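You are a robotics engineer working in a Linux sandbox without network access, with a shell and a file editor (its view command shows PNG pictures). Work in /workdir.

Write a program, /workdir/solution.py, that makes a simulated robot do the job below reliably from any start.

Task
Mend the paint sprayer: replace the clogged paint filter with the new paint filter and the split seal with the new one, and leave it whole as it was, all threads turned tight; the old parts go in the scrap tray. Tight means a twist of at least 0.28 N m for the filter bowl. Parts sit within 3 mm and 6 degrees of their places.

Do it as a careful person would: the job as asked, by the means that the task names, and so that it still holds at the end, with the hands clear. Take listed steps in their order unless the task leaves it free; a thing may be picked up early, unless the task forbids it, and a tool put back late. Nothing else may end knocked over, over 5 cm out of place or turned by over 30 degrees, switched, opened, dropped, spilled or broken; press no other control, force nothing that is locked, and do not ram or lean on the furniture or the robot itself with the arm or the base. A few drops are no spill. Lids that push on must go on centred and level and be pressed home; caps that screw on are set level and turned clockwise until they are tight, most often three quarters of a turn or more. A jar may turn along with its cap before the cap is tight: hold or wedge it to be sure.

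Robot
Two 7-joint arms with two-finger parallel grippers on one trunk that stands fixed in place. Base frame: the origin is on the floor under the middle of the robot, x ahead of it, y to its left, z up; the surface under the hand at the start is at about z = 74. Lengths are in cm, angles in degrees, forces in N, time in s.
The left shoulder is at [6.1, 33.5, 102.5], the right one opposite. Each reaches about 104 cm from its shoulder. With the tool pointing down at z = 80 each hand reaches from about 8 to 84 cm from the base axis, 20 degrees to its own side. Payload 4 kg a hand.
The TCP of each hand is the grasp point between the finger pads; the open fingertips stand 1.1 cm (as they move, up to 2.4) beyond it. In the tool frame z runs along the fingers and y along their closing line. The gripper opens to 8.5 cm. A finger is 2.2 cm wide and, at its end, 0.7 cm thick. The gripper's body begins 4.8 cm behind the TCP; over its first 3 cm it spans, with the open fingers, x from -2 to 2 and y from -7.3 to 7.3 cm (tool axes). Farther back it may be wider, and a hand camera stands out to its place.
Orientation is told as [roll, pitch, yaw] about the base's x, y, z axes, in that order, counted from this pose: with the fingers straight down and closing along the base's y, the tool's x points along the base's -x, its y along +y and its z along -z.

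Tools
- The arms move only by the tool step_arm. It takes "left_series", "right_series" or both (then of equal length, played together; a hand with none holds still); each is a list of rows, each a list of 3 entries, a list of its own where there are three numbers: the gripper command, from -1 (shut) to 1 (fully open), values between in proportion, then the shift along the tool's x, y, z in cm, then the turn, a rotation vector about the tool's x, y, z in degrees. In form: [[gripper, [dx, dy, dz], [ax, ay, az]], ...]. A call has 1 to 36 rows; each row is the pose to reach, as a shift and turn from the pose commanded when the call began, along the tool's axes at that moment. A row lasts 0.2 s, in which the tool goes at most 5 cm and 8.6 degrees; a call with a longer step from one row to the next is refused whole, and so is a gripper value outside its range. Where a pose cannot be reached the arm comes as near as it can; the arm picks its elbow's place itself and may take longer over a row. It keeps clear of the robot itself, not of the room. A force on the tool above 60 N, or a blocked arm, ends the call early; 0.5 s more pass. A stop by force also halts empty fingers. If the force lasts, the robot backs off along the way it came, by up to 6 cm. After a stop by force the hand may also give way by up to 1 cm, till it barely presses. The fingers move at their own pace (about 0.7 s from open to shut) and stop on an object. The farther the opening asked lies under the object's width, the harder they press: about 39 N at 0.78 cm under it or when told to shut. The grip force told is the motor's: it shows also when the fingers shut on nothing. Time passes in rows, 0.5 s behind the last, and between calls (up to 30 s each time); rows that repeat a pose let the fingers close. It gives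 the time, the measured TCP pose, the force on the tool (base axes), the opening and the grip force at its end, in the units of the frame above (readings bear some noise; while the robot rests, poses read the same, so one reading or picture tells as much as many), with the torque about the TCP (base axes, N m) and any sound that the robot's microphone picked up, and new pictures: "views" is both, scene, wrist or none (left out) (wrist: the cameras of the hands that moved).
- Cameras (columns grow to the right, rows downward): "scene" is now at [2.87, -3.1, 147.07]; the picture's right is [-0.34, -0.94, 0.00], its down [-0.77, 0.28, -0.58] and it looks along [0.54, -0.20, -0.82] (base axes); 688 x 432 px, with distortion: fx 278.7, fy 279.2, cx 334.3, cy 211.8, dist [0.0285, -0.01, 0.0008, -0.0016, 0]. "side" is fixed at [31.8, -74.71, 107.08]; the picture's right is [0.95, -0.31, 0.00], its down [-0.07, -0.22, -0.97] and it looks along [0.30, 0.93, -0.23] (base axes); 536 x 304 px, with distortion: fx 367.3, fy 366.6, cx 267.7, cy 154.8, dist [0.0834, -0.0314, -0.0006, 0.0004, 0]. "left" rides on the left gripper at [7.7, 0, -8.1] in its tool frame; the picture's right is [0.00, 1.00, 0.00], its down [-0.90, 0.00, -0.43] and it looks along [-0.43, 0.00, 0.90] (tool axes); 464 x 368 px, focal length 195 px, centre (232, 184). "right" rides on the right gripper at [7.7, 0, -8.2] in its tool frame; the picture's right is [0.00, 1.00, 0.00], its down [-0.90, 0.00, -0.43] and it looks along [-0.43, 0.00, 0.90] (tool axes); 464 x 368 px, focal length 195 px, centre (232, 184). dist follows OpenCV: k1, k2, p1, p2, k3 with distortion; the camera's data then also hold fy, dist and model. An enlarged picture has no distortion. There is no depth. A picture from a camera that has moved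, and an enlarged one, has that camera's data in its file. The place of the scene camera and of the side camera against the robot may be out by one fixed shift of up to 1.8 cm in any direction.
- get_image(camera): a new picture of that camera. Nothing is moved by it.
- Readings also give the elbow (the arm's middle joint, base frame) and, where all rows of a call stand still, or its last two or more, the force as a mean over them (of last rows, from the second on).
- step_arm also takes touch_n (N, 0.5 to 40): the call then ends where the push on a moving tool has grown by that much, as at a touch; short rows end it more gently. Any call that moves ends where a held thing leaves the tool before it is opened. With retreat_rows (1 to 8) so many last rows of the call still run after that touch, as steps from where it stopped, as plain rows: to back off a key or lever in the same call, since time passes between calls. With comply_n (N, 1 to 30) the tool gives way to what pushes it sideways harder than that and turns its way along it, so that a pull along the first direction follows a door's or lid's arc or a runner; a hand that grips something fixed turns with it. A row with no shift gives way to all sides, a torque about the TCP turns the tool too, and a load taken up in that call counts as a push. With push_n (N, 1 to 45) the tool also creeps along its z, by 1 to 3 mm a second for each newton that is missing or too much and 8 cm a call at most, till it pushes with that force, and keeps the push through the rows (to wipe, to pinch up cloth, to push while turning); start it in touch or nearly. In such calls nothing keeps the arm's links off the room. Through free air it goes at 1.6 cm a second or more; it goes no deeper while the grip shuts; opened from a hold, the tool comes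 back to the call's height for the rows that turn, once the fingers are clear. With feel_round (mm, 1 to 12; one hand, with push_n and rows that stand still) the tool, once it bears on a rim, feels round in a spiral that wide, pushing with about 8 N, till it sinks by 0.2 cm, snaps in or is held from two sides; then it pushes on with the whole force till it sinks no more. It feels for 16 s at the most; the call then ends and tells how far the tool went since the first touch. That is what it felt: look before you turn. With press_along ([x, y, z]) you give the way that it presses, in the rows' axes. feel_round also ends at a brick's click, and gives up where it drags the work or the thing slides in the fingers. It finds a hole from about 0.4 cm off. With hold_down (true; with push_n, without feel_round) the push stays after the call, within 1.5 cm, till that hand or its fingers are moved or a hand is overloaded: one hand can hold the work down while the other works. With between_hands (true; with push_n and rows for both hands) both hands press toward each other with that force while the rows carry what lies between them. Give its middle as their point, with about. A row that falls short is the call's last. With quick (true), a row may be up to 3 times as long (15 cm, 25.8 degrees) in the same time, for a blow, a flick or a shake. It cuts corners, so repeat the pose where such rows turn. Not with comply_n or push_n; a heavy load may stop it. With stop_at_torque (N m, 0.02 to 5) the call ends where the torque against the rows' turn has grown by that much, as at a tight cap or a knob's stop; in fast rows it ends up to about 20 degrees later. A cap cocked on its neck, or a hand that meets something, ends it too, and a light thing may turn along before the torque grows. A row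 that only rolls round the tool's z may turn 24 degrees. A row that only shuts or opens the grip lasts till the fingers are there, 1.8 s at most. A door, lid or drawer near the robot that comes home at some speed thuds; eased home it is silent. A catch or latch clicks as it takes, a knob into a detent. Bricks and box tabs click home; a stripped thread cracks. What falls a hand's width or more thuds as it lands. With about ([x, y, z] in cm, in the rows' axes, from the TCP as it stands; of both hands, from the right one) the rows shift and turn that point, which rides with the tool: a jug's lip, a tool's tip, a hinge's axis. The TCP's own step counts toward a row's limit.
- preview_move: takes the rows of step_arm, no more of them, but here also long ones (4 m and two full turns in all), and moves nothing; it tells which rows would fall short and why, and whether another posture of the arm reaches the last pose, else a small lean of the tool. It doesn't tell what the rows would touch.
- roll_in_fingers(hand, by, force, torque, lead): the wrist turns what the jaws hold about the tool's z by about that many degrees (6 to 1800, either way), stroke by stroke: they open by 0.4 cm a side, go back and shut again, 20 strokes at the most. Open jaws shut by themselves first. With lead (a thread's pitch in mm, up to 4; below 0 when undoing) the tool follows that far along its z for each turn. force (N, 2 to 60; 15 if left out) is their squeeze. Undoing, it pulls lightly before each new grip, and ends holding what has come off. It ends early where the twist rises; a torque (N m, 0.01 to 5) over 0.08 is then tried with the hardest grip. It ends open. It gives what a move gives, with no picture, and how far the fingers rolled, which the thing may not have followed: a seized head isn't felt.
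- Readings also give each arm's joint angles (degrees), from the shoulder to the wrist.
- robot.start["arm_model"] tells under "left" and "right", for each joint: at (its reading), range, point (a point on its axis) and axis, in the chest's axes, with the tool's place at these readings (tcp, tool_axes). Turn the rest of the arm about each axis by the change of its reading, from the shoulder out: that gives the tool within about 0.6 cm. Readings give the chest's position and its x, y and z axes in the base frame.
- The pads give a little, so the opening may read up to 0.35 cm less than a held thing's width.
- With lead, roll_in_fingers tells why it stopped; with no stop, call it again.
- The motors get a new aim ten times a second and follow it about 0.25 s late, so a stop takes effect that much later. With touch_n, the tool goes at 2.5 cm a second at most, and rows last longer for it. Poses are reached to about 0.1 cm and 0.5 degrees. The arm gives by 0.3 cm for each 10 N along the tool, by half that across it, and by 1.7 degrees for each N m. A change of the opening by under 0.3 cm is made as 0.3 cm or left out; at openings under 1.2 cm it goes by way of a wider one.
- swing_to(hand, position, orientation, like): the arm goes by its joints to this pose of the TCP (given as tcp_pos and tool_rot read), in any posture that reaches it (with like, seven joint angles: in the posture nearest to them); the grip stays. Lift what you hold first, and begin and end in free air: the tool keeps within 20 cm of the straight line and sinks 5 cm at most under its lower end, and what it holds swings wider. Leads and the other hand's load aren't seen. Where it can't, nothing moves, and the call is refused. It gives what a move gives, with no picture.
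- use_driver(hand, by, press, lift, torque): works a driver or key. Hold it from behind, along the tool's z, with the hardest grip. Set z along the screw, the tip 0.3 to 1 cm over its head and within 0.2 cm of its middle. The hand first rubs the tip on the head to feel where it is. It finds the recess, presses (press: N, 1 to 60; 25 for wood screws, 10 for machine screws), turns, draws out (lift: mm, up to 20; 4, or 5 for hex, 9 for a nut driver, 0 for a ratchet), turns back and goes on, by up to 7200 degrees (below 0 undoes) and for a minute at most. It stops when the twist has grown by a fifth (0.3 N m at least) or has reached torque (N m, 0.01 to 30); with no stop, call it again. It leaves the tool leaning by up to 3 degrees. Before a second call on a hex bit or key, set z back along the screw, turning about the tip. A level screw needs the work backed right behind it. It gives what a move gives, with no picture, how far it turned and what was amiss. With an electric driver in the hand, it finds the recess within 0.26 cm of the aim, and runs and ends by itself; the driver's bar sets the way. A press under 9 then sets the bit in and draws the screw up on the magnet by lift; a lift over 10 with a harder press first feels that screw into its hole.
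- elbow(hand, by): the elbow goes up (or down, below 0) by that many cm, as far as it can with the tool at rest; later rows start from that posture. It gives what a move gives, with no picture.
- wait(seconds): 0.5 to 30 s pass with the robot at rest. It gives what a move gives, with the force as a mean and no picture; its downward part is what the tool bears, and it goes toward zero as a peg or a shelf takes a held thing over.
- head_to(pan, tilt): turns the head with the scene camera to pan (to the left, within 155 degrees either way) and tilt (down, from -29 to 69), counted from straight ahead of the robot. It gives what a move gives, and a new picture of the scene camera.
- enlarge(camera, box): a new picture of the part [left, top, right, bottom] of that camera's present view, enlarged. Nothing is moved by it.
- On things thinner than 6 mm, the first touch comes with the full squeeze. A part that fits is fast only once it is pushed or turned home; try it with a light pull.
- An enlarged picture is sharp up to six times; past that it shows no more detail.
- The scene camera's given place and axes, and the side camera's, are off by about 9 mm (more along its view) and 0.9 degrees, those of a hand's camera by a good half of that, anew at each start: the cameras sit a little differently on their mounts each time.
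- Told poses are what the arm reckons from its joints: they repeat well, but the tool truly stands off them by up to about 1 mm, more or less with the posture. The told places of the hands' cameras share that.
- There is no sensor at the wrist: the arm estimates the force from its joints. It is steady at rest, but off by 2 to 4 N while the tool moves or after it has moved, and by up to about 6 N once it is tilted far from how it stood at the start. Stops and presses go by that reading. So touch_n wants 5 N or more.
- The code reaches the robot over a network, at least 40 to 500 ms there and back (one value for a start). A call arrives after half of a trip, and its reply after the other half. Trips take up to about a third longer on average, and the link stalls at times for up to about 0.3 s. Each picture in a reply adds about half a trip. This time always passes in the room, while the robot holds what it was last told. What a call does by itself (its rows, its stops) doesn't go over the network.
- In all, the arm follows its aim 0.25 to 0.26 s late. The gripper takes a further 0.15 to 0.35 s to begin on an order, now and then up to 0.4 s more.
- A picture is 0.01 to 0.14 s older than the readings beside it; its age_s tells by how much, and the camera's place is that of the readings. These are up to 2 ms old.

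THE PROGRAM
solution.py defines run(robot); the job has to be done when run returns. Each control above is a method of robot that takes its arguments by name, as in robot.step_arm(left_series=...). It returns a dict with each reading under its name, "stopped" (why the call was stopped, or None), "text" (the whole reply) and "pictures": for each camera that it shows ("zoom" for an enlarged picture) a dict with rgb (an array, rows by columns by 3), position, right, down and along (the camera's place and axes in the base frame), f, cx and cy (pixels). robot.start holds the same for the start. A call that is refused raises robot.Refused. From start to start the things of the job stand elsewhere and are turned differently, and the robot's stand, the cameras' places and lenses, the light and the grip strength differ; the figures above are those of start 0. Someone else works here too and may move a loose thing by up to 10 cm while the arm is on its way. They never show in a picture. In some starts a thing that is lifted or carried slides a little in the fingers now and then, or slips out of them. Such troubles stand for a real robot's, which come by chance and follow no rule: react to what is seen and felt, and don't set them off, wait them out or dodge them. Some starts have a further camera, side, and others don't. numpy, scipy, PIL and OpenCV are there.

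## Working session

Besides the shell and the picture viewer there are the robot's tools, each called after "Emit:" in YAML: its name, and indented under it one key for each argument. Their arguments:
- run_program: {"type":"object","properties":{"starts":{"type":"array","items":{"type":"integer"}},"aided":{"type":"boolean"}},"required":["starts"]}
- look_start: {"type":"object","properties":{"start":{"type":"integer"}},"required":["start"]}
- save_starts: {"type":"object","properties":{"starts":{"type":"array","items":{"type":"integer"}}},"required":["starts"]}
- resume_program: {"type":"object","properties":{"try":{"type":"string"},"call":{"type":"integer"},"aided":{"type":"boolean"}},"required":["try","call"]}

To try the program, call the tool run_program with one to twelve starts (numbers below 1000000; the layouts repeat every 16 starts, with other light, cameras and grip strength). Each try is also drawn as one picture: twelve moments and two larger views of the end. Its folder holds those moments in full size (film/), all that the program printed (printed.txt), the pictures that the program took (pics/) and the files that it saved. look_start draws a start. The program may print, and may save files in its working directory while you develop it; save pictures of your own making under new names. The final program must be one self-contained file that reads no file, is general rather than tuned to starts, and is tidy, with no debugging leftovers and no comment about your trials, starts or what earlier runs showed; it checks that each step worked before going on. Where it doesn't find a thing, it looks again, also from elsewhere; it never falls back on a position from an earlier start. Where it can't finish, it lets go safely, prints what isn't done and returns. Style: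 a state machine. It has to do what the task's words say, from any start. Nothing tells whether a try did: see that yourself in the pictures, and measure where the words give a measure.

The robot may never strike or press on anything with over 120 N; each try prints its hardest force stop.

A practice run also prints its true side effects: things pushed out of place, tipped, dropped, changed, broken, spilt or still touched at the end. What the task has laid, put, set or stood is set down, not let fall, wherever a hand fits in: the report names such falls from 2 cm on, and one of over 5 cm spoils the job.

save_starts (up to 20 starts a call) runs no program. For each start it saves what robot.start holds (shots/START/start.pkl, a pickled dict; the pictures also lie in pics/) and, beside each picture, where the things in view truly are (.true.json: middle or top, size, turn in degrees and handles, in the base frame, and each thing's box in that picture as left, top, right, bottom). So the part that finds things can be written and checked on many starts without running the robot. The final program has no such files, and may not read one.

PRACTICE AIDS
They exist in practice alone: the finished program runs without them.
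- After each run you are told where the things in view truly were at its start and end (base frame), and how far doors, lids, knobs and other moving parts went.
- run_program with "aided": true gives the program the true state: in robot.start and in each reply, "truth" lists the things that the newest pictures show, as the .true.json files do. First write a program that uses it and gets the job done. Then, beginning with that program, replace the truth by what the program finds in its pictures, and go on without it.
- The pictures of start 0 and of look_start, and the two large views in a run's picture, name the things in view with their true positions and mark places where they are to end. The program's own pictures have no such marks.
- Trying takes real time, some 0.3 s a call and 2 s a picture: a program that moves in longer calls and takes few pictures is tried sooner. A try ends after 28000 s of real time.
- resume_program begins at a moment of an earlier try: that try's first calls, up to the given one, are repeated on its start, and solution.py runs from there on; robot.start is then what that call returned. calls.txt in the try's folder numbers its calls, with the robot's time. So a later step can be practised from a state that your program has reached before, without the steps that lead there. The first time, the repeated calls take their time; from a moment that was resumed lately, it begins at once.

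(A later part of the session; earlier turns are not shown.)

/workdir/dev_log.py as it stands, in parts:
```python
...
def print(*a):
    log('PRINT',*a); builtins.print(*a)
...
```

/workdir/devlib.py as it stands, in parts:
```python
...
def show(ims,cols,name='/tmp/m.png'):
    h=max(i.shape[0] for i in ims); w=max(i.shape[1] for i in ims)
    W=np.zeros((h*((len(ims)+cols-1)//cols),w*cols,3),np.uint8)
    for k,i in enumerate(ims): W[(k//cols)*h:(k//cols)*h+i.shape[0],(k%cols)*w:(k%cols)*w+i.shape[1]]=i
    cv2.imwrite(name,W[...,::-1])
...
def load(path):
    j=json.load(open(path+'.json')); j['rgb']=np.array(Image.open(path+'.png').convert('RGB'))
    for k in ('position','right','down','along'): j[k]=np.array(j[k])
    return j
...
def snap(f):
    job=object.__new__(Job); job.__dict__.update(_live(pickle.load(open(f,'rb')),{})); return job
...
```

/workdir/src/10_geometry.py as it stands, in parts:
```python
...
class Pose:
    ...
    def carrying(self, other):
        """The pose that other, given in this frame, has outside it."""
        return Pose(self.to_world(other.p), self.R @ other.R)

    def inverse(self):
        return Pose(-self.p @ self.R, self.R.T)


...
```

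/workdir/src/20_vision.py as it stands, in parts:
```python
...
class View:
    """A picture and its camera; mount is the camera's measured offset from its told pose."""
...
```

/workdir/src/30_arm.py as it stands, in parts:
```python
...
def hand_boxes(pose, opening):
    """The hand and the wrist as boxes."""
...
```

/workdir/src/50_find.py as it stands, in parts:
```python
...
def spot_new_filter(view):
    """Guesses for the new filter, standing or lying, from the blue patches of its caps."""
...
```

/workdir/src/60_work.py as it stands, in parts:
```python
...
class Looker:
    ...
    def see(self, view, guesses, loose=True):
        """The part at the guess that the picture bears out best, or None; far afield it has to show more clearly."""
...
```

```bash
cd /workdir && cat src/70_job.py
```

```text
# ---------------------------------------------------------------- the job

class Job(Worker):
    """The state machine. Each state is a method that checks its own result and names the next state."""

    def __init__(self, robot):
        super().__init__(robot)
        self.gearbox = self.ring = self.rough_tray = None
        self.charted = False
        self.tight = True
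        self.tries = collections.Counter()

    def run(self, state="survey"):
        while state != "end":
            self.tries[state] += 1
            if self.tries[state] > MORE_TRIES.get(state, STEP_TRIES):
                state = "give_up"
            log('STATE',state); _snap(self,state)
            try:
                state = getattr(self, state)()
            except (Setback, self.robot.Refused) as setback:
                print(f"{state}: {setback}")
                state = "end" if state == "give_up" else "bring_out" if isinstance(setback, Awkward) else "recover"
        undone = [text for _, text in self.open_steps()]
        print("Not done: " + "; ".join(undone) + "." if undone else "The sprayer is mended.")

    def open_steps(self):
        """(state, what is amiss) for all that is still to do, in order."""
        if not self.charted:
            return [("survey", "the sprayer and its parts were not found")]
        bench = self.bench

        def scrapped(name):
            return name in bench.parts and bench.in_tray(bench.parts[name].centre)

        def fitted(name):
            return name in bench.parts and bench.at_home(bench.parts[name])

        steps = [(scrapped("old filter"), "scrap_filter", "the clogged filter is not in the tray"),
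                 (scrapped("old seal"), "scrap_seal", "the split seal is not in the tray"),
                 (fitted("new seal"), "fit_seal", "the new seal is not fitted"),
                 (fitted("new filter"), "fit_filter", "the new filter is not fitted"),
                 ("bowl" in bench.parts and bench.on_neck(bench.parts["bowl"]), "put_on_bowl", "the bowl is not on"),
                 (self.tight, "tighten_bowl", "the bowl is not tight")]
        return [(state, text) for done, state, text in steps if not done]

    # -- choosing the next step

    def decide(self):
        bench = self.bench
        if not self.charted:
            return "survey"
        if bench.missing:
            return "find_part"
        if self.handled is not None:
            return "look_over"
        if any(name not in bench.parts for name in ("bowl", "new seal", "new filter")):
            return "give_up"
        if bench.parts["bowl"].axis[2] < 0.99 and not bench.on_neck(bench.parts["bowl"]):
            self.handled = "bowl"
            return "bring_out"
        hopeless = [state for name, state in zip(OLD_PARTS, ("scrap_filter", "scrap_seal")) if name not in bench.parts
                    or self.tries[state] >= STEP_TRIES and not bench.on_neck(bench.parts[name])]
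        steps = [state for state, _ in self.open_steps() if state not in hopeless]
        if bench.on_neck(bench.parts["bowl"]) and ("fit_seal" in steps or "fit_filter" in steps):
            return "take_off_bowl"
        return steps[0] if steps else "inspect"

    def recover(self):
        """Frees the hands, and has the part that was being handled looked for again."""
        for arm in sorted(self.arms, key=lambda arm: arm.load is None):
            self.free_hand(arm)
        if self.handled is not None:
            self.bench.doubt(self.handled)
        return "decide"

    def look_over(self):
        """After a setback, has what a falling part may have struck looked for again."""
        bench = self.bench
        covered = "bowl" in bench.parts and bench.on_neck(bench.parts["bowl"])
        for name, part in list(bench.parts.items()):
            safe = "seal" in name or bench.in_tray(part.centre) or covered and bench.on_neck(part)
            if name != self.handled and not safe:
                bench.doubt(name)
        self.handled = None
        self.locate_tray(bench.tray)
        return "decide"

    def bring_out(self):
        """Moves a part that has fallen, or is in the way, to a clear spot."""
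        part = self.bench.parts[self.handled]
        if self.bench.on_neck(part):
            return "scrap_filter" if part.name == "old filter" else "recover"
        targets = self.rest_places(part, any_way=True)
        arm = self.take(part.name, targets, grips=SPARE_GRIPS[part.name.split()[-1]])
        if may_swing(arm.load) and self.has_swung(arm):
            axis = UP * np.sign(arm.load.carried(arm.pose).axis[2])
            targets = [(cost, target.placed(target.centre, axis)) for cost, target in targets if target.axis[2] > 0.5]
        self.put_aside(arm, targets)
        return "decide"

    def find_part(self):
        name = next(iter(self.bench.missing))
        if not self.locate(name):
            print(f"The {name} does not show anywhere.")
            del self.bench.missing[name]
        return "decide"

    def give_up(self):
        """Lets go of what is held on whatever lies under it, and takes the hands away."""
        for arm in self.arms:
            self.lower_till_borne(arm)
            self.let_go(arm)
        for arm in self.arms:
            self.free_hand(arm)
        return "end"

    # -- getting to know the bench

    def survey(self):
        """Finds the sprayer and the new seal roughly, with the head's camera."""
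        for arm in self.arms:
            self.park(arm)
        for pan, tilt in (self.robot.start["head pan, tilt"], (0, 52), (25, 50), (-25, 50), (50, 50), (-50, 50)):
            scene = View(self.robot.head_to(pan=pan, tilt=tilt)["pictures"]["scene"])
            for gearbox, _ in spot_gearboxes(scene)[:3]:
                level = at_height(gearbox, BENCH_Z + PEG_SHOULDER + SEAL_THICKNESS / 2)
                close = View(enlarged(self.robot, "scene", scene, rim(level, UP, 33.0, 8)[0]))
                for ring in spot_rings(close, "new seal", level, 33.0):
                    if np.hypot(*ring.centre[:2]) < FARTHEST:
                        self.gearbox, self.ring, self.rough_tray = gearbox, ring.centre, spot_tray(scene)
                        self.bench.clear_ground()
                        self.bench.claim(np.concatenate([ball(gearbox, 5.0), ball(ring.centre, 3.0)]))
                        return "calibrate"
        raise Setback("the sprayer and the new seal do not show")

    def calibrate(self):
        """Measures how each hand's camera sits on its mount, from views of the new seal."""
        for arm in self.arms[::-1]:
            views, marks, centre, worst = [], [], self.ring, np.inf
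            for pose in self.planner.calibration_poses(arm, centre):
                self.travel(arm, pose)
                view = arm.look(ball(centre, 5.0 if views else 8.0))
                for guess in spot_rings(view, "new seal", centre, 3.0 if views else 6.0)[:1]:
                    seal, share = fit_part([view], guess, ring_edge, [1] * 5, (0.3, 0.15, 0.07, 0.04))
                    if share > 0.5:
                        views.append(view)
                        marks.append(view.project(seal.centre))
                        arm.mount, centre, worst = solve_mount(views, marks, self.ring)
            if len(views) < 4 or worst > 0.2:
                arm.mount = np.zeros(6)
                raise Setback(f"the views of the {arm.side} camera do not agree")
            arm.mount, centre = refine_mount(views, arm.mount, centre)
            log('mount',arm.side,arm.mount,centre,len(views),round(worst,3))
            self.ring = at_height(centre, self.ring[2])
        return "chart"

    def chart(self):
        """Measures where everything stands."""
        bench = self.bench
        block = first_found(lambda view: find_block(view, self.ring), self.views(self.ring, 11.0))
        between = at_height(self.gearbox + 6.0 * unit(self.ring - self.gearbox), BENCH_Z + 12.0)
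        sprayer = first_found(find_sprayer, self.views(between, 13.0, 4))
        if sprayer is None or block is None:
            raise Setback("the sprayer or the seal's block does not show")
        bench.sprayer, bench.block = sprayer, block
        bench.parts = {name: bench.home(name) for name in ("bowl", *OLD_PARTS)}
        bench.parts["new seal"] = seal_at("new seal", self.ring)
        bench.clear_ground()
        bench.claim(np.concatenate([solid.surface(20.0) for solid in bench.solids(["bench"])]))
        self.locate_tray(self.rough_tray)
        bench.front = bench.ground[:, 0].min()
        self.early_views = list(itertools.islice(self.overviews(), 4))
        spot = first_found(lambda view: self.see(view, spot_new_filter(view)), self.early_views)
        bench.doubt("new filter")
        if spot is not None:
            bench.doubt("new filter", spot.centre)
            bench.claim(ball(spot.centre, 2.0))
        self.charted = True
        return "decide"

    # -- the steps

    def take_off_bowl(self):
        bench = self.bench
        targets = self.rest_places(bench.parts["bowl"])
        raised = bench.parts["bowl"].centre[2] - bench.home("bowl").centre[2]
        arm, load = self.reach_for("bowl", targets, (BOWL_RISE, HOVER))
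        self.tight = False
        self.unscrew(arm, max(raised - 0.2, 0) / THREAD_LENGTH * THREAD_DEGREES)
        arm.load = load
        self.lift(arm, BOWL_RISE - 1.0)
        self.put_aside(arm, targets)
        return "decide"

    def unscrew(self, arm, undone):
        """Undoes the bowl, already undone by so many degrees, till it follows a light pull."""
        may_be_free = undone > THREAD_DEGREES / 2
        for _ in range(8):
            if may_be_free:
                arm.set_opening(2 * CAP_RADIUS - SQUEEZE)
                pose = arm.pose
                if not arm.feel(UP * 1.2, 12.0, 0.15):
                    return
                log('still fast',arm.pose.p-pose.p,arm.force)
                arm.go([pose])
            rolled, stop = arm.roll_part(-max(THREAD_DEGREES + 40 - undone, 120))
            undone += rolled
            may_be_free = undone > THREAD_DEGREES or bool(stop)
        arm.set_opening(FULL_OPENING)
        raise Setback("the bowl does not come off its thread")

    def scrap_filter(self):
        return self.scrap("old filter")

    def scrap_seal(self):
        return self.scrap("old seal")

    def scrap(self, name):
        arm = self.take(name, self.tray_places(name))
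        pose = self.hover_over(arm, self.tray_places(name))
        tray, share = fit_level_box(arm.look(), "red", self.bench.tray, TRAY_BOX, 0.2, (0.8, 0.4, 0.2))
        log('tray',round(share,2),round(flat_distance(tray.p, self.bench.tray.p),2))
        if share < 0.68 or flat_distance(tray.p, self.bench.tray.p) > 0.8:
            self.locate_tray(self.bench.tray)
            pose = self.hover_over(arm, self.tray_places(name))
        self.lower(arm, pose, 2.5)
        self.release(arm)
        self.handled = None
        self.locate_tray(self.bench.tray)
        return "decide"

    def tray_places(self, name):
        """(cost, target) for an old part in the tray: the filter lies along a wall if a hand can lay it so."""
        tray, places = self.bench.tray, []
        for side in range(0, 360, 90):
            frame = Pose(tray.p + UP * TRAY_FLOOR, tray.R @ turn(UP * side))
            if name == "old filter":
                places += [(0, filter_at(name, frame.to_world([-1.6, y, FILTER_RADIUS]), frame.R[:, 0]))
                           for y in (-1.3, 1.3)]
                places.append((25, filter_at(name, frame.to_world([2.0, 2.0, FILTER_LENGTH / 2]))))
            else:
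                places += [(0, seal_at(name, frame.to_world([3.0, y, SEAL_RELEASE - TRAY_FLOOR]))) for y in (-1, 0, 1)]
        others = [part for part in self.bench.parts.values() if part.name != name]
        gaps = [min(other.distance(target.surface(1.0)).min() for other in others) for _, target in places]
        return [(cost + 2 * max(2.0 - gap, 0), target) for (cost, target), gap in zip(places, gaps) if gap > 0.4]

    def fit_seal(self):
        return self.fit_new("new seal", 0.09)

    def fit_filter(self):
        return self.fit_new("new filter", 0.16)

    def fit_new(self, name, tolerance):
        bench = self.bench
        arm = self.take(name, [(0, bench.home(name))])
        self.fit(arm, HOVER, tolerance)
        self.release(arm)
        self.confirm(arm, name)
        if name in bench.parts and bench.at_home(bench.parts[name]):
            bench.parts[name] = bench.home(name)
        return "decide"

    def put_on_bowl(self):
        arm = self.take("bowl", [(0, self.bench.home("bowl", self.bench.neck(THREAD_LENGTH)))], BOWL_RISE)
        self.fit(arm, BOWL_RISE, 0.2)
        self.bench.parts["bowl"], arm.load = arm.load.carried(arm.pose), None
        return self.screw_down(arm)

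    def tighten_bowl(self):
        arm, _ = self.reach_for("bowl", [(0, self.bench.home("bowl"))])
        return self.screw_down(arm)

    def screw_down(self, arm):
        """Turns the bowl till it bears the torque without turning, and looks whether it has come down to its place."""
        bench, turned, held = self.bench, 0.0, False
        while not held and turned < 2 * THREAD_DEGREES:
            rolled, stop = arm.roll_part(1800, torque=TIGHT_TORQUE if turned < 1.3 * THREAD_DEGREES else LEAST_TORQUE)
            turned += max(rolled, 100)
            held = "twist" in stop and rolled < 15
        bench.parts["bowl"] = bench.home("bowl")
        arm.set_opening(FULL_OPENING)
        arm.shift(UP * HOVER, 1.0)
        self.confirm(arm, "bowl")
        if "bowl" in bench.parts and not bench.at_home(bench.parts["bowl"]):
            print("The bowl has not come down on its thread.")
            return "take_off_bowl"
        self.tight = held
        return "decide"

    def inspect(self):
        """A last look into the tray; then the hands go to rest."""
        self.locate_tray(self.bench.tray)
        if self.bench.missing:
            return "decide"
        for arm in self.arms:
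            self.park(arm)
        return "end"


def run(robot):
    Job(robot).run()
```

```bash
cd /workdir && cat build.sh && cat dev_log.py && cat mres.sh && cat resume.sh && cat devlib.py && cat devplan.py && cat final.py && ls runs/074_start807 runs/074_start807/* | head -80
```

```text
#!/bin/bash
cd /workdir; cat src/*.py dev_log.py dev_job.py "$@" > solution.py; python -m pyflakes solution.py 2>/dev/null | head; python -c "import ast;ast.parse(open('solution.py').read())"; date

# ================= dev only
import builtins, json, time as _time, traceback, pickle
_T0=_time.time()
np.set_printoptions(precision=2,suppress=True,linewidth=200)
def log(*a):
    with open('log.txt','a') as f: builtins.print(f'[{DEV.n:3d} {DEV.t:6.1f} {_time.process_time():5.1f}]',*a,file=f)
def print(*a):
    log('PRINT',*a); builtins.print(*a)
class DEV:
    n=0; t=0.0; truth={}; robot=None
class Tap:
    def __init__(s,robot): s._r=robot; s.start=robot.start; s.Refused=robot.Refused; s._truth(robot.start); DEV.robot=s
    def _truth(s,o):
        for x in o.get('truth') or []:
            if 'size' in x and 'centre' in x: DEV.truth[x['name']]=x
    def __getattr__(s,k):
        f=getattr(s._r,k)
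        def g(**kw):
            DEV.n+=1
            o=f(**kw); DEV.t=o.get('time',DEV.t); s._truth(o)
            if k in('roll_in_fingers',) or (o.get('stopped') and 'as much as was asked' not in o['stopped']) or 'out of reach' in o['text'] or 'sound' in o['text'] or 'heard' in o['text']:
                log(k,{a:b for a,b in kw.items() if 'series' not in a},'->',[l for l in o['text'].split('\n') if not l.startswith(('left_','right_','chest','head','time')) and 'joints allow' not in l and 'truth' not in l[:12]][:4])
            return o
        return g
_look=Arm.look
def look(self,points=None,**k):
    v=_look(self,points,**k); v.n=DEV.n
    import sys
    tag='/'.join(sys._getframe(k).f_code.co_name for k in (3,2,1))
    with open('views.jsonl','a') as f: f.write(json.dumps(dict(n=DEV.n,tag=tag,side=self.side,mount=list(self.mount),opening=self.opening,tool=[v.tool.p.tolist(),v.tool.R.tolist()],pos=v.told.p.tolist(),f=v.focal[0],
        load=None if self.load is None else [self.load.name,self.load.centre.tolist(),self.load.axis.tolist()],truth=DEV.truth))+'\n')
    return v
Arm.look=look
#!/bin/bash
# mres.sh "RUN:CALL[:state] ..." [extra files]: a build that can resume at any of these moments
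cd /workdir; python - "$1" > /tmp/resume.py <<'PY'
import sys,glob,re
out=[]
for a in sys.argv[1].split():
    run,call,*st=a.split(':'); f=sorted(glob.glob(f'runs/{run}/snap_{call}_*.pkl'))[0]
    state=st[0] if st else f.split(f'snap_{call}_')[1][:-4]
    t=[float(m[1]) for l in open(f'runs/{run}/log.txt') for m in [re.match(r'\[\s*%s\s+([\d.]+)'%call,l)] if m][0]
    out.append((t,open(f,'rb').read(),state,int(call))); print('#',f,state,t,file=sys.stderr)
print('RESUMES=%r'%out)
print('''_run0=run
def run(robot):
    global RESUME
    RESUME=min(RESUMES,key=lambda r:abs(r[0]-robot.start['time']))[1:]
    _run0(robot)
''')
PY
./build.sh /tmp/resume.py "${@:2}"
#!/bin/bash
# resume.sh RUN CALL [state] [extra files]
cd /workdir; f=$(ls runs/$1/snap_$2_*.pkl | head -1); st=${3:-$(basename $f .pkl | cut -d_ -f3-)}
python -c "print('RESUME=(%r,%r,%d)'%(open('$f','rb').read(),'$st',$2))" > /tmp/resume.py
./build.sh /tmp/resume.py "${@:4}"; echo $f $st
import pickle, json, glob, os, sys, time
from PIL import Image
for _f in sorted(glob.glob('/workdir/src/*.py')): exec(compile(open(_f).read(),_f,'exec'))
np.set_printoptions(precision=2,suppress=True,linewidth=170)
def draw(img,v,P,col=(0,255,0),s=1):
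    for u in v.project(P):
        if np.all(np.abs(u)<5000): cv2.circle(img,(int(round(((u[0]+.5)*s-.5)*16)),int(round(((u[1]+.5)*s-.5)*16))),10,col,-1,cv2.LINE_AA,4)
def big(v,s): return cv2.resize(v.rgb,None,fx=s,fy=s,interpolation=cv2.INTER_CUBIC)
def show(ims,cols,name='/tmp/m.png'):
    h=max(i.shape[0] for i in ims); w=max(i.shape[1] for i in ims)
    W=np.zeros((h*((len(ims)+cols-1)//cols),w*cols,3),np.uint8)
    for k,i in enumerate(ims): W[(k//cols)*h:(k//cols)*h+i.shape[0],(k%cols)*w:(k%cols)*w+i.shape[1]]=i
    cv2.imwrite(name,W[...,::-1])
def wirebox(img,v,b,col=(255,255,0),s=1):
    C=b.pose.to_world(np.array(list(itertools.product(*zip(-b.half,b.half)))))
    if (v.pose.to_local(C)[:,2]<1).any(): return
    U=(v.project(C)+.5)*s-.5
    for i in range(8):
        for k in (1,2,4):
            if not i&k: cv2.line(img,tuple(np.round(U[i]).astype(int).tolist()),tuple(np.round(U[i|k]).astype(int).tolist()),col,1,cv2.LINE_AA)
def load(path):
    j=json.load(open(path+'.json')); j['rgb']=np.array(Image.open(path+'.png').convert('RGB'))
    for k in ('position','right','down','along'): j[k]=np.array(j[k])
    return j
def truth_of(i):
    seen={}
    for f in glob.glob(f'/workdir/shots/{i}/pics/*.true.json'):
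        for t in json.load(open(f))['things']:
            if 'centre' in t: seen[t['name']]=t
    return seen

def views_of_run(d, tag=None):
    """Views of a run, rebuilt with their mounts."""
    js=[(f[:-5],json.load(open(f))) for f in sorted(glob.glob(d+'/pics/*.json')) if 'true' not in f and 'scene' not in f and 'side' not in f]
    out=[]; k=0
    for l in open(d+'/views.jsonl'):
        r=json.loads(l)
        while k<len(js) and not (np.allclose(js[k][1]['position'],r['pos'],atol=.02) and abs(js[k][1]['f']-r['f'])<.2 and not js[k][0].endswith(('000_left','000_right'))): k+=1
        if k==len(js): break
        name=js[k][0]; k+=1
        if tag and tag not in r['tag']: continue
        v=View(load(name),np.array(r['mount'])); v.tool=Pose(*r['tool']); v.hand=hand_boxes(v.tool,r['opening']); v.blockers=list(v.hand); v.r=r; v.name=name; v.truth=r['truth']
        out.append(v)
    return out
def crop(img,u,half):
    x,y=int(u[0]),int(u[1]); p=cv2.copyMakeBorder(img,half,half,half,half,0); return p[max(y,0):max(y,0)+2*half,max(x,0):max(x,0)+2*half]
def small(im,s): return cv2.resize(im,None,fx=s,fy=s,interpolation=cv2.INTER_AREA)
RUNS=['runs/016_start4']+sorted(glob.glob('runs/017_start*'),key=lambda d:int(d.split('start')[1]))
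log=print
_tr=lambda n:None
def vw(r,m):
    v=View(r['pic'],m); v.tool=Pose(r['p'],Rotation.from_euler('xyz',r['rot'],degrees=True).as_matrix()@FINGERS_DOWN); v.hand=hand_boxes(v.tool,r['w']); v.blockers=list(v.hand); return v

def _live(o,memo):
    if isinstance(o,dict) and '__cls' in o:
        if id(o) not in memo:
            x=memo[id(o)]=object.__new__(globals()[o['__cls']]); x.__dict__.update({k:_live(v,memo) for k,v in o.items() if k!='__cls'})
        return memo[id(o)]
    if isinstance(o,dict): return {k:_live(v,memo) for k,v in o.items()}
    if isinstance(o,(list,tuple)): return type(o)(_live(v,memo) for v in o)
    return o
def snap(f):
    job=object.__new__(Job); job.__dict__.update(_live(pickle.load(open(f,'rb')),{})); return job
Planner.finger_room,Planner.spin_step=FINGER_ROOM,15
Bench.snags=()
from devlib import *
def F(g): return None if g is None else (g[0].side,'slant',round(np.degrees(np.arctan2(g[1].axis[0],-g[1].axis[2]))),np.round(g[1].centre,2).tolist(),np.round(split_attitude(g[2].R)[0]).tolist(),round(split_attitude(g[2].R)[1]))
def fake_places(job,name=None,all_round=True):
    b=job.bench; out=[]
    for x in np.arange(48,74,4.):
        for y in np.arange(-30,40,4.):
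            p=np.array([x,y,74.]); room=min(min(s.distance(p+UP*h) for h in (.5,5)) for s in b.solids(['bench']))
            if room>4.5 and b.outside(p)<10: out.append((15+0.15*np.linalg.norm(p-b.sprayer.p)+3*max(6-room,0)+1.3*max(20-(x-b.front),0),p))
    return sorted(out,key=lambda e:e[0])[:30]
Job.free_places=fake_places

def first(d,state,k=0):
    return sorted(glob.glob(f'runs/{d}/snap*_{state}.pkl'),key=lambda f:int(f.split('snap_')[1].split('_')[0]))[k]
def why(j,name,grips):
    b=j.bench; p=b.parts[name]; print(name,p.centre,p.axis,{k:v.centre.round(1).tolist() for k,v in b.parts.items()},'tray',b.tray.p)
    for c,*g in grips:
        res=[]
        for arm in j.arms:
          for e in ([p,p.placed(p.centre,-p.axis)] if 'filter' in name and p.axis[2]<.5 else [p]):
            load=load_for(p,*g); w=width_of(load)
            ok=[q for _,q in holding_poses(load,e,j.planner.spin_step) if arm.strain(q)+arm.strain(q.shifted(UP*HOVER))<np.inf]
            hand=np.concatenate([body_of(w),body_of(w+j.planner.finger_room)])
            for q in ok:
                pts=np.concatenate([q.to_world(hand),q.shifted(way_out(q)*2).to_world(hand)])
                res.append(min((round(float(so.distance(pts).min()),2),so.name,arm.side) for so in b.solids([name])))
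        if res: print('  ',g,len(res),sorted(res)[::-1][:3])
def judge(j,p):
    b=j.bench; b.parts[p.name]=p; t0=time.time()
    T=j.rest_places(p,True); task=j.arms,p,SPARE_GRIPS[p.name.split()[-1]],T,(HOVER,HOVER)
    g=j.planner.best_grip(*task)
    if g:
        cost,pose,t=j.planner.best_pose(g[0],g[1],T,HOVER)
        return F(g),'depth',round(g[1].end(1)@g[1].axis,1),'stand' if t.axis[2]>.5 else 'lay',t.centre,'risk',round(j.planner.risk([g[2]],body_of(width_of(g[1])+j.planner.finger_room),[p.name])),round(time.time()-t0)
    return 'NONE',[o for o in b.movable() if o!=p.name and Planner(b.without(o)).best_grip(*task)],round(time.time()-t0)
def ax(tilt,hd): return turn(UP*hd)@turn([0,tilt,0])@UP
import glob,re,ast,collections
s='\n\n'.join(open(f).read().strip('\n')+'\n' for f in sorted(glob.glob('/workdir/src/*.py')))
s=''.join(l for l in s.splitlines(True) if not re.match(r'\s*(if [^:]*: )?log\(',l))
a='''    def run(self, state="survey"):
        while'''
assert a in s
s=s.replace(a,'''    def run(self):
        state = "survey"
        while''')
assert 'log(' not in s.replace('np.log(','') and '_snap' not in s and '_tr(' not in s and 'truth' not in s
t=ast.parse(s)
words=collections.Counter(re.findall(r'\w+',s))
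for n in ast.walk(t):
    names=[]
    if isinstance(n,(ast.FunctionDef,ast.ClassDef)): names=[n.name]+([x.arg for x in n.args.args] if isinstance(n,ast.FunctionDef) else [])
    if isinstance(n,ast.Name) and isinstance(n.ctx,ast.Store): names=[n.id]
    if isinstance(n,ast.Attribute) and isinstance(n.ctx,ast.Store): names=[n.attr]
    for k in names:
        if words[k]<2: print('unused',k)
    if isinstance(n,ast.FunctionDef):
        loads={x.id for x in ast.walk(n) if isinstance(x,ast.Name) and isinstance(x.ctx,ast.Load)}
        for x in ast.walk(n):
            k=x.id if isinstance(x,ast.Name) and isinstance(x.ctx,ast.Store) else x.arg if isinstance(x,ast.arg) else None
            if k and k not in loads and k not in('_','self'): print('unused local',n.name,k)
for i,l in enumerate(s.splitlines(),1):
    if len(l)>120: print('long',i,len(l),l.strip()[:70])
open('/workdir/solution.py','w').write(s); print(len(s.splitlines()),'lines')
runs/074_start807/calls.txt
runs/074_start807/film.png
runs/074_start807/printed.txt
runs/074_start807/solution.py

runs/074_start807:
calls.txt
film
film.png
pics
printed.txt
solution.py

runs/074_start807/film:
00_0s.png
01_18s.png
02_45s.png
03_59s.png
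04_80s.png
05_102s.png
06_127s.png
07_153s.png
08_180s.png
09_206s.png
10_245s.png
11_285s.png

runs/074_start807/pics:
000_left.json
000_left.png
000_right.json
000_right.png
000_scene.json
000_scene.png
000_side.json
000_side.png
001_right.json
001_right.png
002_left.json
002_left.png
008_scene.json
008_scene.png
009_zoom.json
009_zoom.png
011_zoom.json
011_zoom.png
014_zoom.json
014_zoom.png
016_zoom.json
016_zoom.png
019_zoom.json
019_zoom.png
021_zoom.json
021_zoom.png
023_zoom.json
023_zoom.png
029_zoom.json
029_zoom.png
031_zoom.json
031_zoom.png
034_zoom.json
034_zoom.png
036_zoom.json
036_zoom.png
039_zoom.json
039_zoom.png
041_zoom.json
041_zoom.png
045_zoom.json
045_zoom.png
048_zoom.json
048_zoom.png
050_zoom.json
050_zoom.png
053_left.json
053_left.png
055_left.json
055_left.png
058_left.json
058_left.png
```

```bash
cd /workdir && ./build.sh && cat dev_job.py
```

```text
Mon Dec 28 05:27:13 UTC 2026
def _tr(n):
    k={'bowl':'filter bowl','new filter':'new paint filter','old filter':'clogged paint filter','old seal':'split seal'}.get(n,n); t=DEV.truth.get(k)
    return None if t is None else (t['centre'],t['tilt'])
_bg=Planner.best_grip
def best_grip(self,arms,part,*a):
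    r=_bg(self,arms,part,*a)
    if r: log('GRIP',part.name,r[0].side,'slant',round(np.degrees(np.arctan2(r[1].axis[0],-r[1].axis[2]))),'centre',r[1].centre,'at',r[2].p,'lean',np.round(split_attitude(r[2].R)[0][:2]),'hd',round(split_attitude(r[2].R)[1]),'posture',np.round(r[0].posture(r[2]),1),'risk',round(self.risk([r[2]],body_of(2*r[1].radius+FINGER_ROOM),[r[1].name]),1),'part',r[3].centre,'truth',_tr(part.name))
    return r
Planner.best_grip=best_grip
_ho=Worker.hover_over
def hover_over(self,arm,*a):
    r=_ho(self,arm,*a); t=arm.load.carried(r); log('HOVER',arm.load.name,t.centre,t.axis,'lean',np.round(split_attitude(r.R)[0][:2]),'hd',round(split_attitude(r.R)[1]),'posture',np.round(arm.posture(r),1),'risk',round(self.planner.risk([r],body_of(2*arm.load.radius+FINGER_ROOM)),1),'open',arm.opening); return r
Worker.hover_over=hover_over
_lo=Worker.lower
def lower(self,arm,*a):
    r=_lo(self,arm,*a); log('LOWER gap',round(r,2),'F',arm.force,'open',arm.opening); return r
Worker.lower=lower
def run(robot):
    try: Job(Tap(robot)).run()
    except Exception: log(traceback.format_exc()); raise

def _snap(job,state):
    if state in('decide','survey'): return
    for a in job.arms: a.robot=None
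    r,job.robot=job.robot,None
    with open(f'snap_{DEV.n}_{state}.pkl','wb') as f: pickle.dump(_plain(job.__dict__),f)
    job.robot=r
    for a in job.arms: a.robot=r
def _plain(o,memo=None):
    memo={} if memo is None else memo
    if id(o) in memo: return memo[id(o)]
    if type(o).__name__ in('Pose','Box','Cylinder','Arm','Bench','Planner','View'):
        d=memo[id(o)]={'__cls':type(o).__name__}; d.update({k:({} if k=='layers' else _plain(v,memo)) for k,v in o.__dict__.items()}); return d
    if isinstance(o,dict) and type(o) is dict: return {k:_plain(v,memo) for k,v in o.items()}
    if isinstance(o,(list,tuple)): return type(o)(_plain(v,memo) for v in o)
    if isinstance(o,dict): return dict(o)
    return o
def _live(o,memo):
    if isinstance(o,dict) and '__cls' in o:
        if id(o) not in memo:
            x=memo[id(o)]=object.__new__(globals()[o['__cls']]); x.__dict__.update({k:_live(v,memo) for k,v in o.items() if k!='__cls'})
        return memo[id(o)]
    if isinstance(o,dict): return {k:_live(v,memo) for k,v in o.items()}
    if isinstance(o,(list,tuple)): return type(o)(_live(v,memo) for v in o)
    return o
_go=Looker.travel
def travel(self,arm,goal):
    _go(self,arm,goal); m=arm.posture(arm.pose)
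    if arm.joints[5]<15 or abs(m[2]-arm.roll)>35 or abs(arm.joints[4])>110: log('POSTURE',arm.side,arm.pose.p,arm.joints,np.round(m))
Looker.travel=travel
RESUME=None
def run(robot):
    try:
        if RESUME is None: job=Job(Tap(robot)); job.run()
        else:
            job=object.__new__(Job); job.__dict__.update(_live(pickle.loads(RESUME[0]),{})); job.robot=Tap(robot); DEV.n=RESUME[2]; job.tries=collections.Counter()
            for a in job.arms: a.robot=job.robot
            job.run(RESUME[1])
    except Exception: log(traceback.format_exc()); raise
```

Emit:
run_program:
  starts: [807]
  aided: true

```text
start 807: the program ran to its end; ended at 749 s after 223 calls; force stops 0; side effects: none; picture: runs/075_start807/film.png
truly, at the start (base frame, cm): new seal middle [66.5, 12.5, 76.6], turned 180.0 degrees; new paint filter middle [56.6, 32.3, 78.4], turned -32.0 degrees; filter bowl middle [59.0, 25.0, 84.6], turned -90.0 degrees; scrap tray top [53.7, 9.0, 74.4], turned -122.0 degrees; scrap tray middle [53.7, 9.0, 75.5], turned -122.0 degrees; tub of joint compound middle [52.0, -37.0, 93.5], turned -76.0 degrees
truly, at the end (base frame, cm): new seal middle [59.0, 25.0, 81.0], turned -178.0 degrees; new paint filter middle [59.0, 24.9, 84.4], turned -63.0 degrees; filter bowl middle [59.0, 25.0, 84.6], turned -147.0 degrees; clogged paint filter middle [54.0, 6.8, 75.6], turned -32.0 degrees; split seal middle [51.3, 10.3, 74.6], turned 0.0 degrees; scrap tray top [53.7, 9.0, 74.4], turned -122.0 degrees; tub of joint compound middle [52.0, -37.0, 93.5], turned -76.0 degrees; cup of water middle [51.0, -57.0, 93.5], turned -86.0 degrees; compound mixer paddle middle [75.7, -42.0, 126.9], turned to -0.0 degrees (shut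 0.0, open 360.0); countertop sample middle [55.0, 59.5, 74.9], turned 3.0 degrees
truly, parts that move: compound mixer paddle turns from 0 (shut) to 360 (open) degrees: -0 at the start, -0 to -0 on the way, -0 at the end; brown mailer right inner wall turns from 90 (shut) to 0 (open) degrees: 0 at the start, 0 to 0 on the way, 0 at the end; brown mailer right wall top turns from 90 (shut) to 0 (open) degrees: 0 at the start, 0 to 0 on the way, 0 at the end
The sprayer is mended.
```

```bash
cd /workdir && head -40 runs/075_start807/log.txt | cut -c1-260; ls runs/075_start807/*.pkl; head -60 runs/075_start807/calls.txt | tail -22; grep -n "out of reach" runs/07[0-35]*/log.txt runs/068*/log.txt | cut -c1-300 | head -20
```

```text
[  2    2.3   0.5] STATE survey
[  4    9.8   0.5] UNWIND left [110.3, -18.1, 114.2, 84.1, 16.4, 88.5, 99.5]
[  7   17.6   0.9] STATE calibrate
[ 19   38.5   2.1] mount left [ 0.56 -0.45  0.12 -0.15 -0.31 -0.56] [66.52 12.41 76.66] 6 0.031
[ 26   58.6   2.5] POSTURE right [54.99 10.92 95.83] [65.2, 36.7, 34.4, 83.6, -24.0, 38.5, 4.2] [18. 39. 35. 28.]
[ 33   67.0   3.2] mount right [-0.05 -0.28 -0.94  0.03  0.04 -0.05] [66.46 12.49 76.77] 6 0.019
[ 33   67.0   3.2] STATE chart
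[ 38   80.2   4.0] bowl share 0.74 [59.02 24.92 90.03]
[ 48   96.3   5.7] see new filter [56.66 32.27 78.41] [-0.02 -0.    1.  ] 0.5 2 truth ([56.6, 32.3, 78.4], 0)
[ 48   96.3   6.6] see new filter [56.78 32.2  78.56] [-0.06  0.05  1.  ] 0.82 3 truth ([56.6, 32.3, 78.4], 0)
[ 48   96.3   6.6] STATE decide
[ 48   96.3   6.6] STATE find_part
[ 50  100.3   7.4] see new filter [56.6  32.2  79.01] [-0. -0.  1.] 0.98 2 truth ([56.6, 32.3, 78.4], 0)
[ 52  104.8   8.7] see new filter [56.48 32.07 78.81] [-0.  0.  1.] 0.95 3 truth ([56.6, 32.3, 78.4], 0)
[ 52  104.8   8.7] STATE decide
[ 52  104.8   8.7] STATE take_off_bowl
[ 54  109.5   9.1] places [(13.4, [67.0, 50.0]), (15.0, [68.0, 27.0]), (15.0, [63.0, 50.0]), (15.3, [71.0, 50.0]), (15.9, [74.0, 50.0]), (15.9, [78.0, 50.0]), (17.4, [67.0, 24.0]), (20.8, [60.0, 50.0]), (22.0, [79.0, 54.0]), (26.3, [56.0, 49.0]), (28.2, [53.0,
[ 54  109.5  10.3] GRIP bowl left slant 0 centre [0.   0.   4.83] at [59.02 24.92 89.43] lean [0. 0.] hd 105 posture [17.5 61.3 57.7 11. ] risk 0.0 part [59.02 24.92 84.6 ] truth ([59.0, 25.0, 84.6], 0)
[ 57  115.6  10.4] see bowl [58.91 24.96 84.61] [-0.  0.  1.] 0.82 1 truth ([59.0, 25.0, 84.6], 0)
[ 67  192.6  10.5] roll_in_fingers {'hand': 'left', 'by': -1480.0, 'force': 30, 'lead': -2} -> ['fingers rolled: -800.0', 'strokes: 5']
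[ 68  266.4  10.5] roll_in_fingers {'hand': 'left', 'by': -680.0, 'force': 30, 'lead': -2} -> ['fingers rolled: -680.0', 'strokes: 5']
[ 73  279.9  10.9] HOVER bowl [68.24 27.32 79.4 ] [0. 0. 1.] lean [0. 0.] hd -105 posture [ 10.3  66.2 -86.7  10.9] risk 0.0 open 4.92
[ 74  279.9  12.1] see bowl [68.38 27.03 83.49] [0.   0.01 1.  ] 0.84 1 truth ([68.3, 27.1, 83.5], 0)
[ 81  293.1  12.1] LOWER gap 0.03 F [-1.2 -1.7 -2.9] open 4.92
[ 84  296.9  13.3] see bowl [68.41 27.26 79.44] [0.01 0.   1.  ] 0.7 1 truth ([68.3, 27.4, 79.4], 0)
[ 84  296.9  13.3] STATE decide
[ 84  296.9  13.3] STATE scrap_filter
[ 84  296.9  14.1] GRIP old filter left slant -45 centre [1.63 0.   3.72] at [58.28 26.2  88.18] lean [-39. -23.] hd -60 posture [ 30.2  38.8 -53.   61.2] risk 0.0 part [59.02 24.92 84.4 ] truth ([59.0, 25.0, 84.4], 0)
[ 88  305.5  14.2] see old filter [59.2  24.86 84.4 ] [0. 0. 1.] 0.76 1 truth ([59.0, 25.0, 84.4], 0)
[ 98  327.8  14.4] HOVER old filter [53.92  6.76 75.58] [0.54 0.84 0.  ] lean [-38.  24.] hd 58 posture [ 12.1  72.8 132.7  30.5] risk 11.6 open 2.37
[ 99  327.8  14.5] tray 0.98 0.27
[105  339.0  14.5] LOWER gap -0.2 F [ 1.2 -0.7 -0.9] open 2.37
[109  346.3  15.5] see old filter [54.03  6.75 76.01] [ 0.53  0.85 -0.  ] 1.0 3 truth ([54.0, 6.8, 75.6], 90)
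[109  346.3  15.5] STATE decide
[109  346.3  15.5] STATE scrap_seal
[109  346.3  16.4] GRIP old seal left slant 0 centre [0.   0.   1.67] at [59.02 24.92 82.71] lean [0. 0.] hd 60 posture [ 19.3  52.1 101.4  12.7] risk 2.2 part [59.02 24.92 81.04] truth ([59.0, 25.0, 81.0], 0)
[112  352.4  16.5] see old seal [58.94 25.02 81.04] [0. 0. 1.] 0.98 1 truth ([59.0, 25.0, 81.0], 0)
[125  373.2  16.8] HOVER old seal [51.16 10.4  75.05] [0. 0. 1.] lean [0. 0.] hd 150 posture [23.3 40.6 -9.9 15.7] risk 2.5 open 4.12
[126  373.2  16.9] tray 1.0 0.08
[132  384.3  16.9] LOWER gap -0.12 F [ 0.8 -1.3  1.1] open 4.12
runs/075_start807/snap_109_scrap_seal.pkl
runs/075_start807/snap_136_fit_seal.pkl
runs/075_start807/snap_164_fit_filter.pkl
runs/075_start807/snap_189_put_on_bowl.pkl
runs/075_start807/snap_220_inspect.pkl
runs/075_start807/snap_33_chart.pkl
runs/075_start807/snap_48_find_part.pkl
runs/075_start807/snap_52_take_off_bowl.pkl
runs/075_start807/snap_7_calibrate.pkl
runs/075_start807/snap_84_scrap_filter.pkl
39 83.8 s step_arm
40 84.0 s enlarge
41 87.2 s step_arm
42 87.4 s get_image
43 89.6 s step_arm
44 89.8 s get_image
45 93.0 s step_arm
46 93.2 s get_image
47 96.3 s step_arm
48 96.5 s get_image
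49 100.3 s step_arm
50 100.5 s enlarge
51 104.8 s step_arm
52 105.0 s enlarge
53 109.5 s step_arm
54 109.7 s get_image
55 112.9 s step_arm
56 115.6 s step_arm
57 115.8 s enlarge
58 117.1 s step_arm
59 118.2 s step_arm
60 119.3 s step_arm
```

View /workdir/runs/074_start807/film.png

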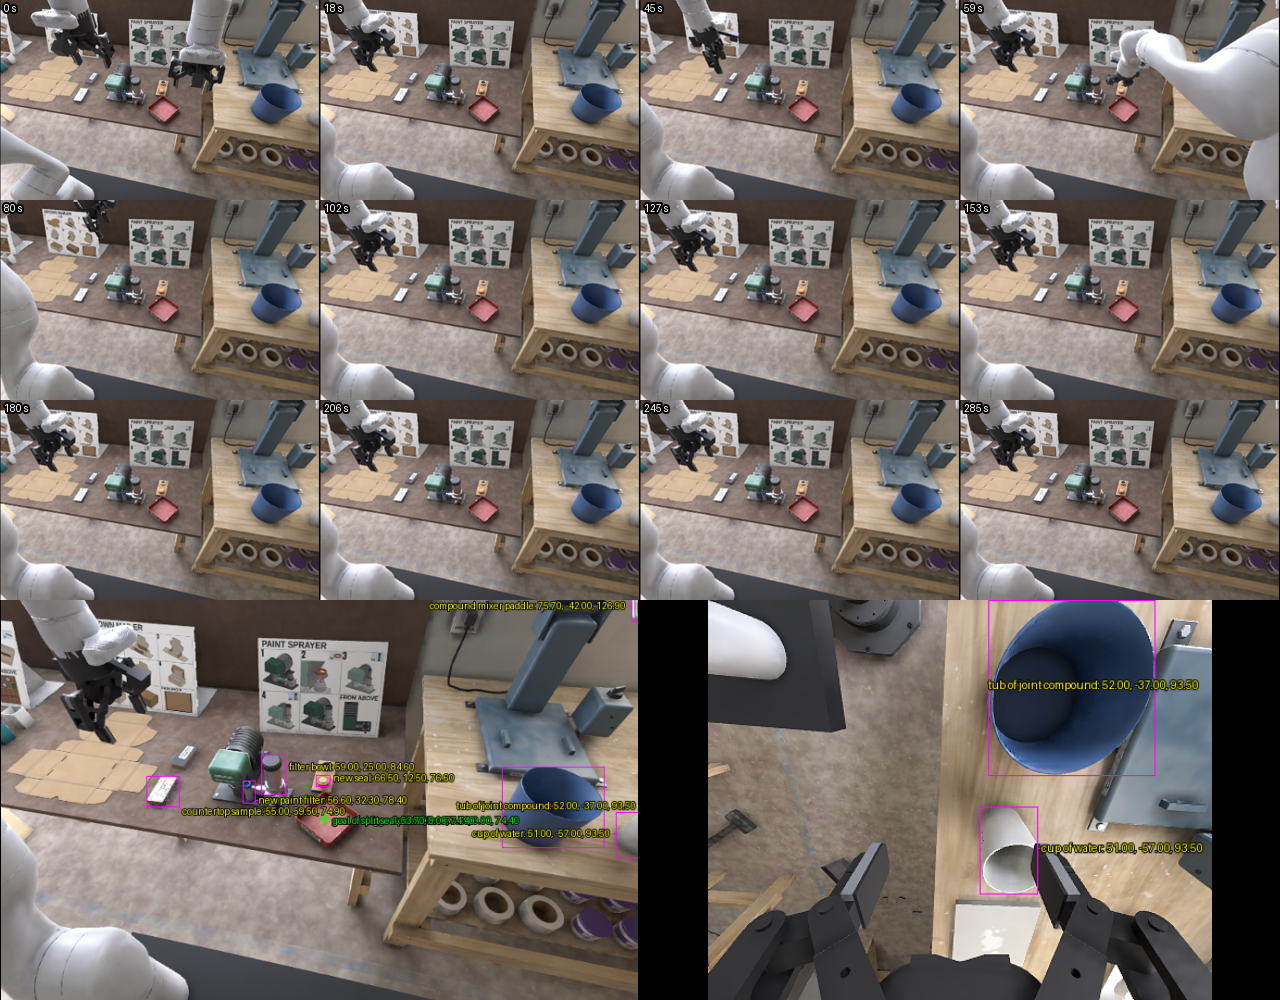

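```bash
cd /workdir && ls runs/074_start807/pics | tail -12 && cat > t60.py <<'E'
from devlib import *
j=snap('runs/075_start807/snap_48_find_part.pkl')
b=j.bench
print(b.missing)
fs=sorted(glob.glob('runs/074_start807/pics/0[5-9]*_left.png'))
ims=[]
for f in fs:
    v=View(load(f[:-4]),j.arms[1].mount); v.tool=v.told.carrying(j.arms[1].camera.inverse()); v.blockers=hand_boxes(v.tool,8.5)
    print(f,v.pose.p); r=j.see(v,spot_new_filter(v)); print(' ->',None if r is None else (r.centre,r.axis))
    ims.append(v.rgb)
show(ims,2)
E
python t60.py
```

```text
048_zoom.json
048_zoom.png
050_zoom.json
050_zoom.png
053_left.json
053_left.png
055_left.json
055_left.png
058_left.json
058_left.png
060_left.json
060_left.png
{'new filter': [array([56.78, 32.2 , 78.56])]}
runs/074_start807/pics/053_left.png [ 65.16  18.83 119.54]
see new filter [56.54 32.3  78.3 ] [-0. -0.  1.] 0.51 2 truth None
 -> None
runs/074_start807/pics/055_left.png [ 50.94  20.82 119.59]
see new filter [56.82 32.19 78.6 ] [-0.06  0.05  1.  ] 0.87 3 truth None
 -> (array([56.82, 32.19, 78.6 ]), array([-0.06,  0.05,  1.  ]))
runs/074_start807/pics/058_left.png [ 59.92  10.89 119.53]
see new filter [56.34 32.14 78.21] [0.08 0.14 0.99] 0.63 2 truth None
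 -> (array([56.34, 32.14, 78.21]), array([0.08, 0.14, 0.99]))
runs/074_start807/pics/060_left.png [ 54.93  40.71 119.54]
see new filter [56.66 31.37 78.26] [0.   0.18 0.98] 1.0 1 truth None
 -> (array([56.66, 31.37, 78.26]), array([0.  , 0.18, 0.98]))
```

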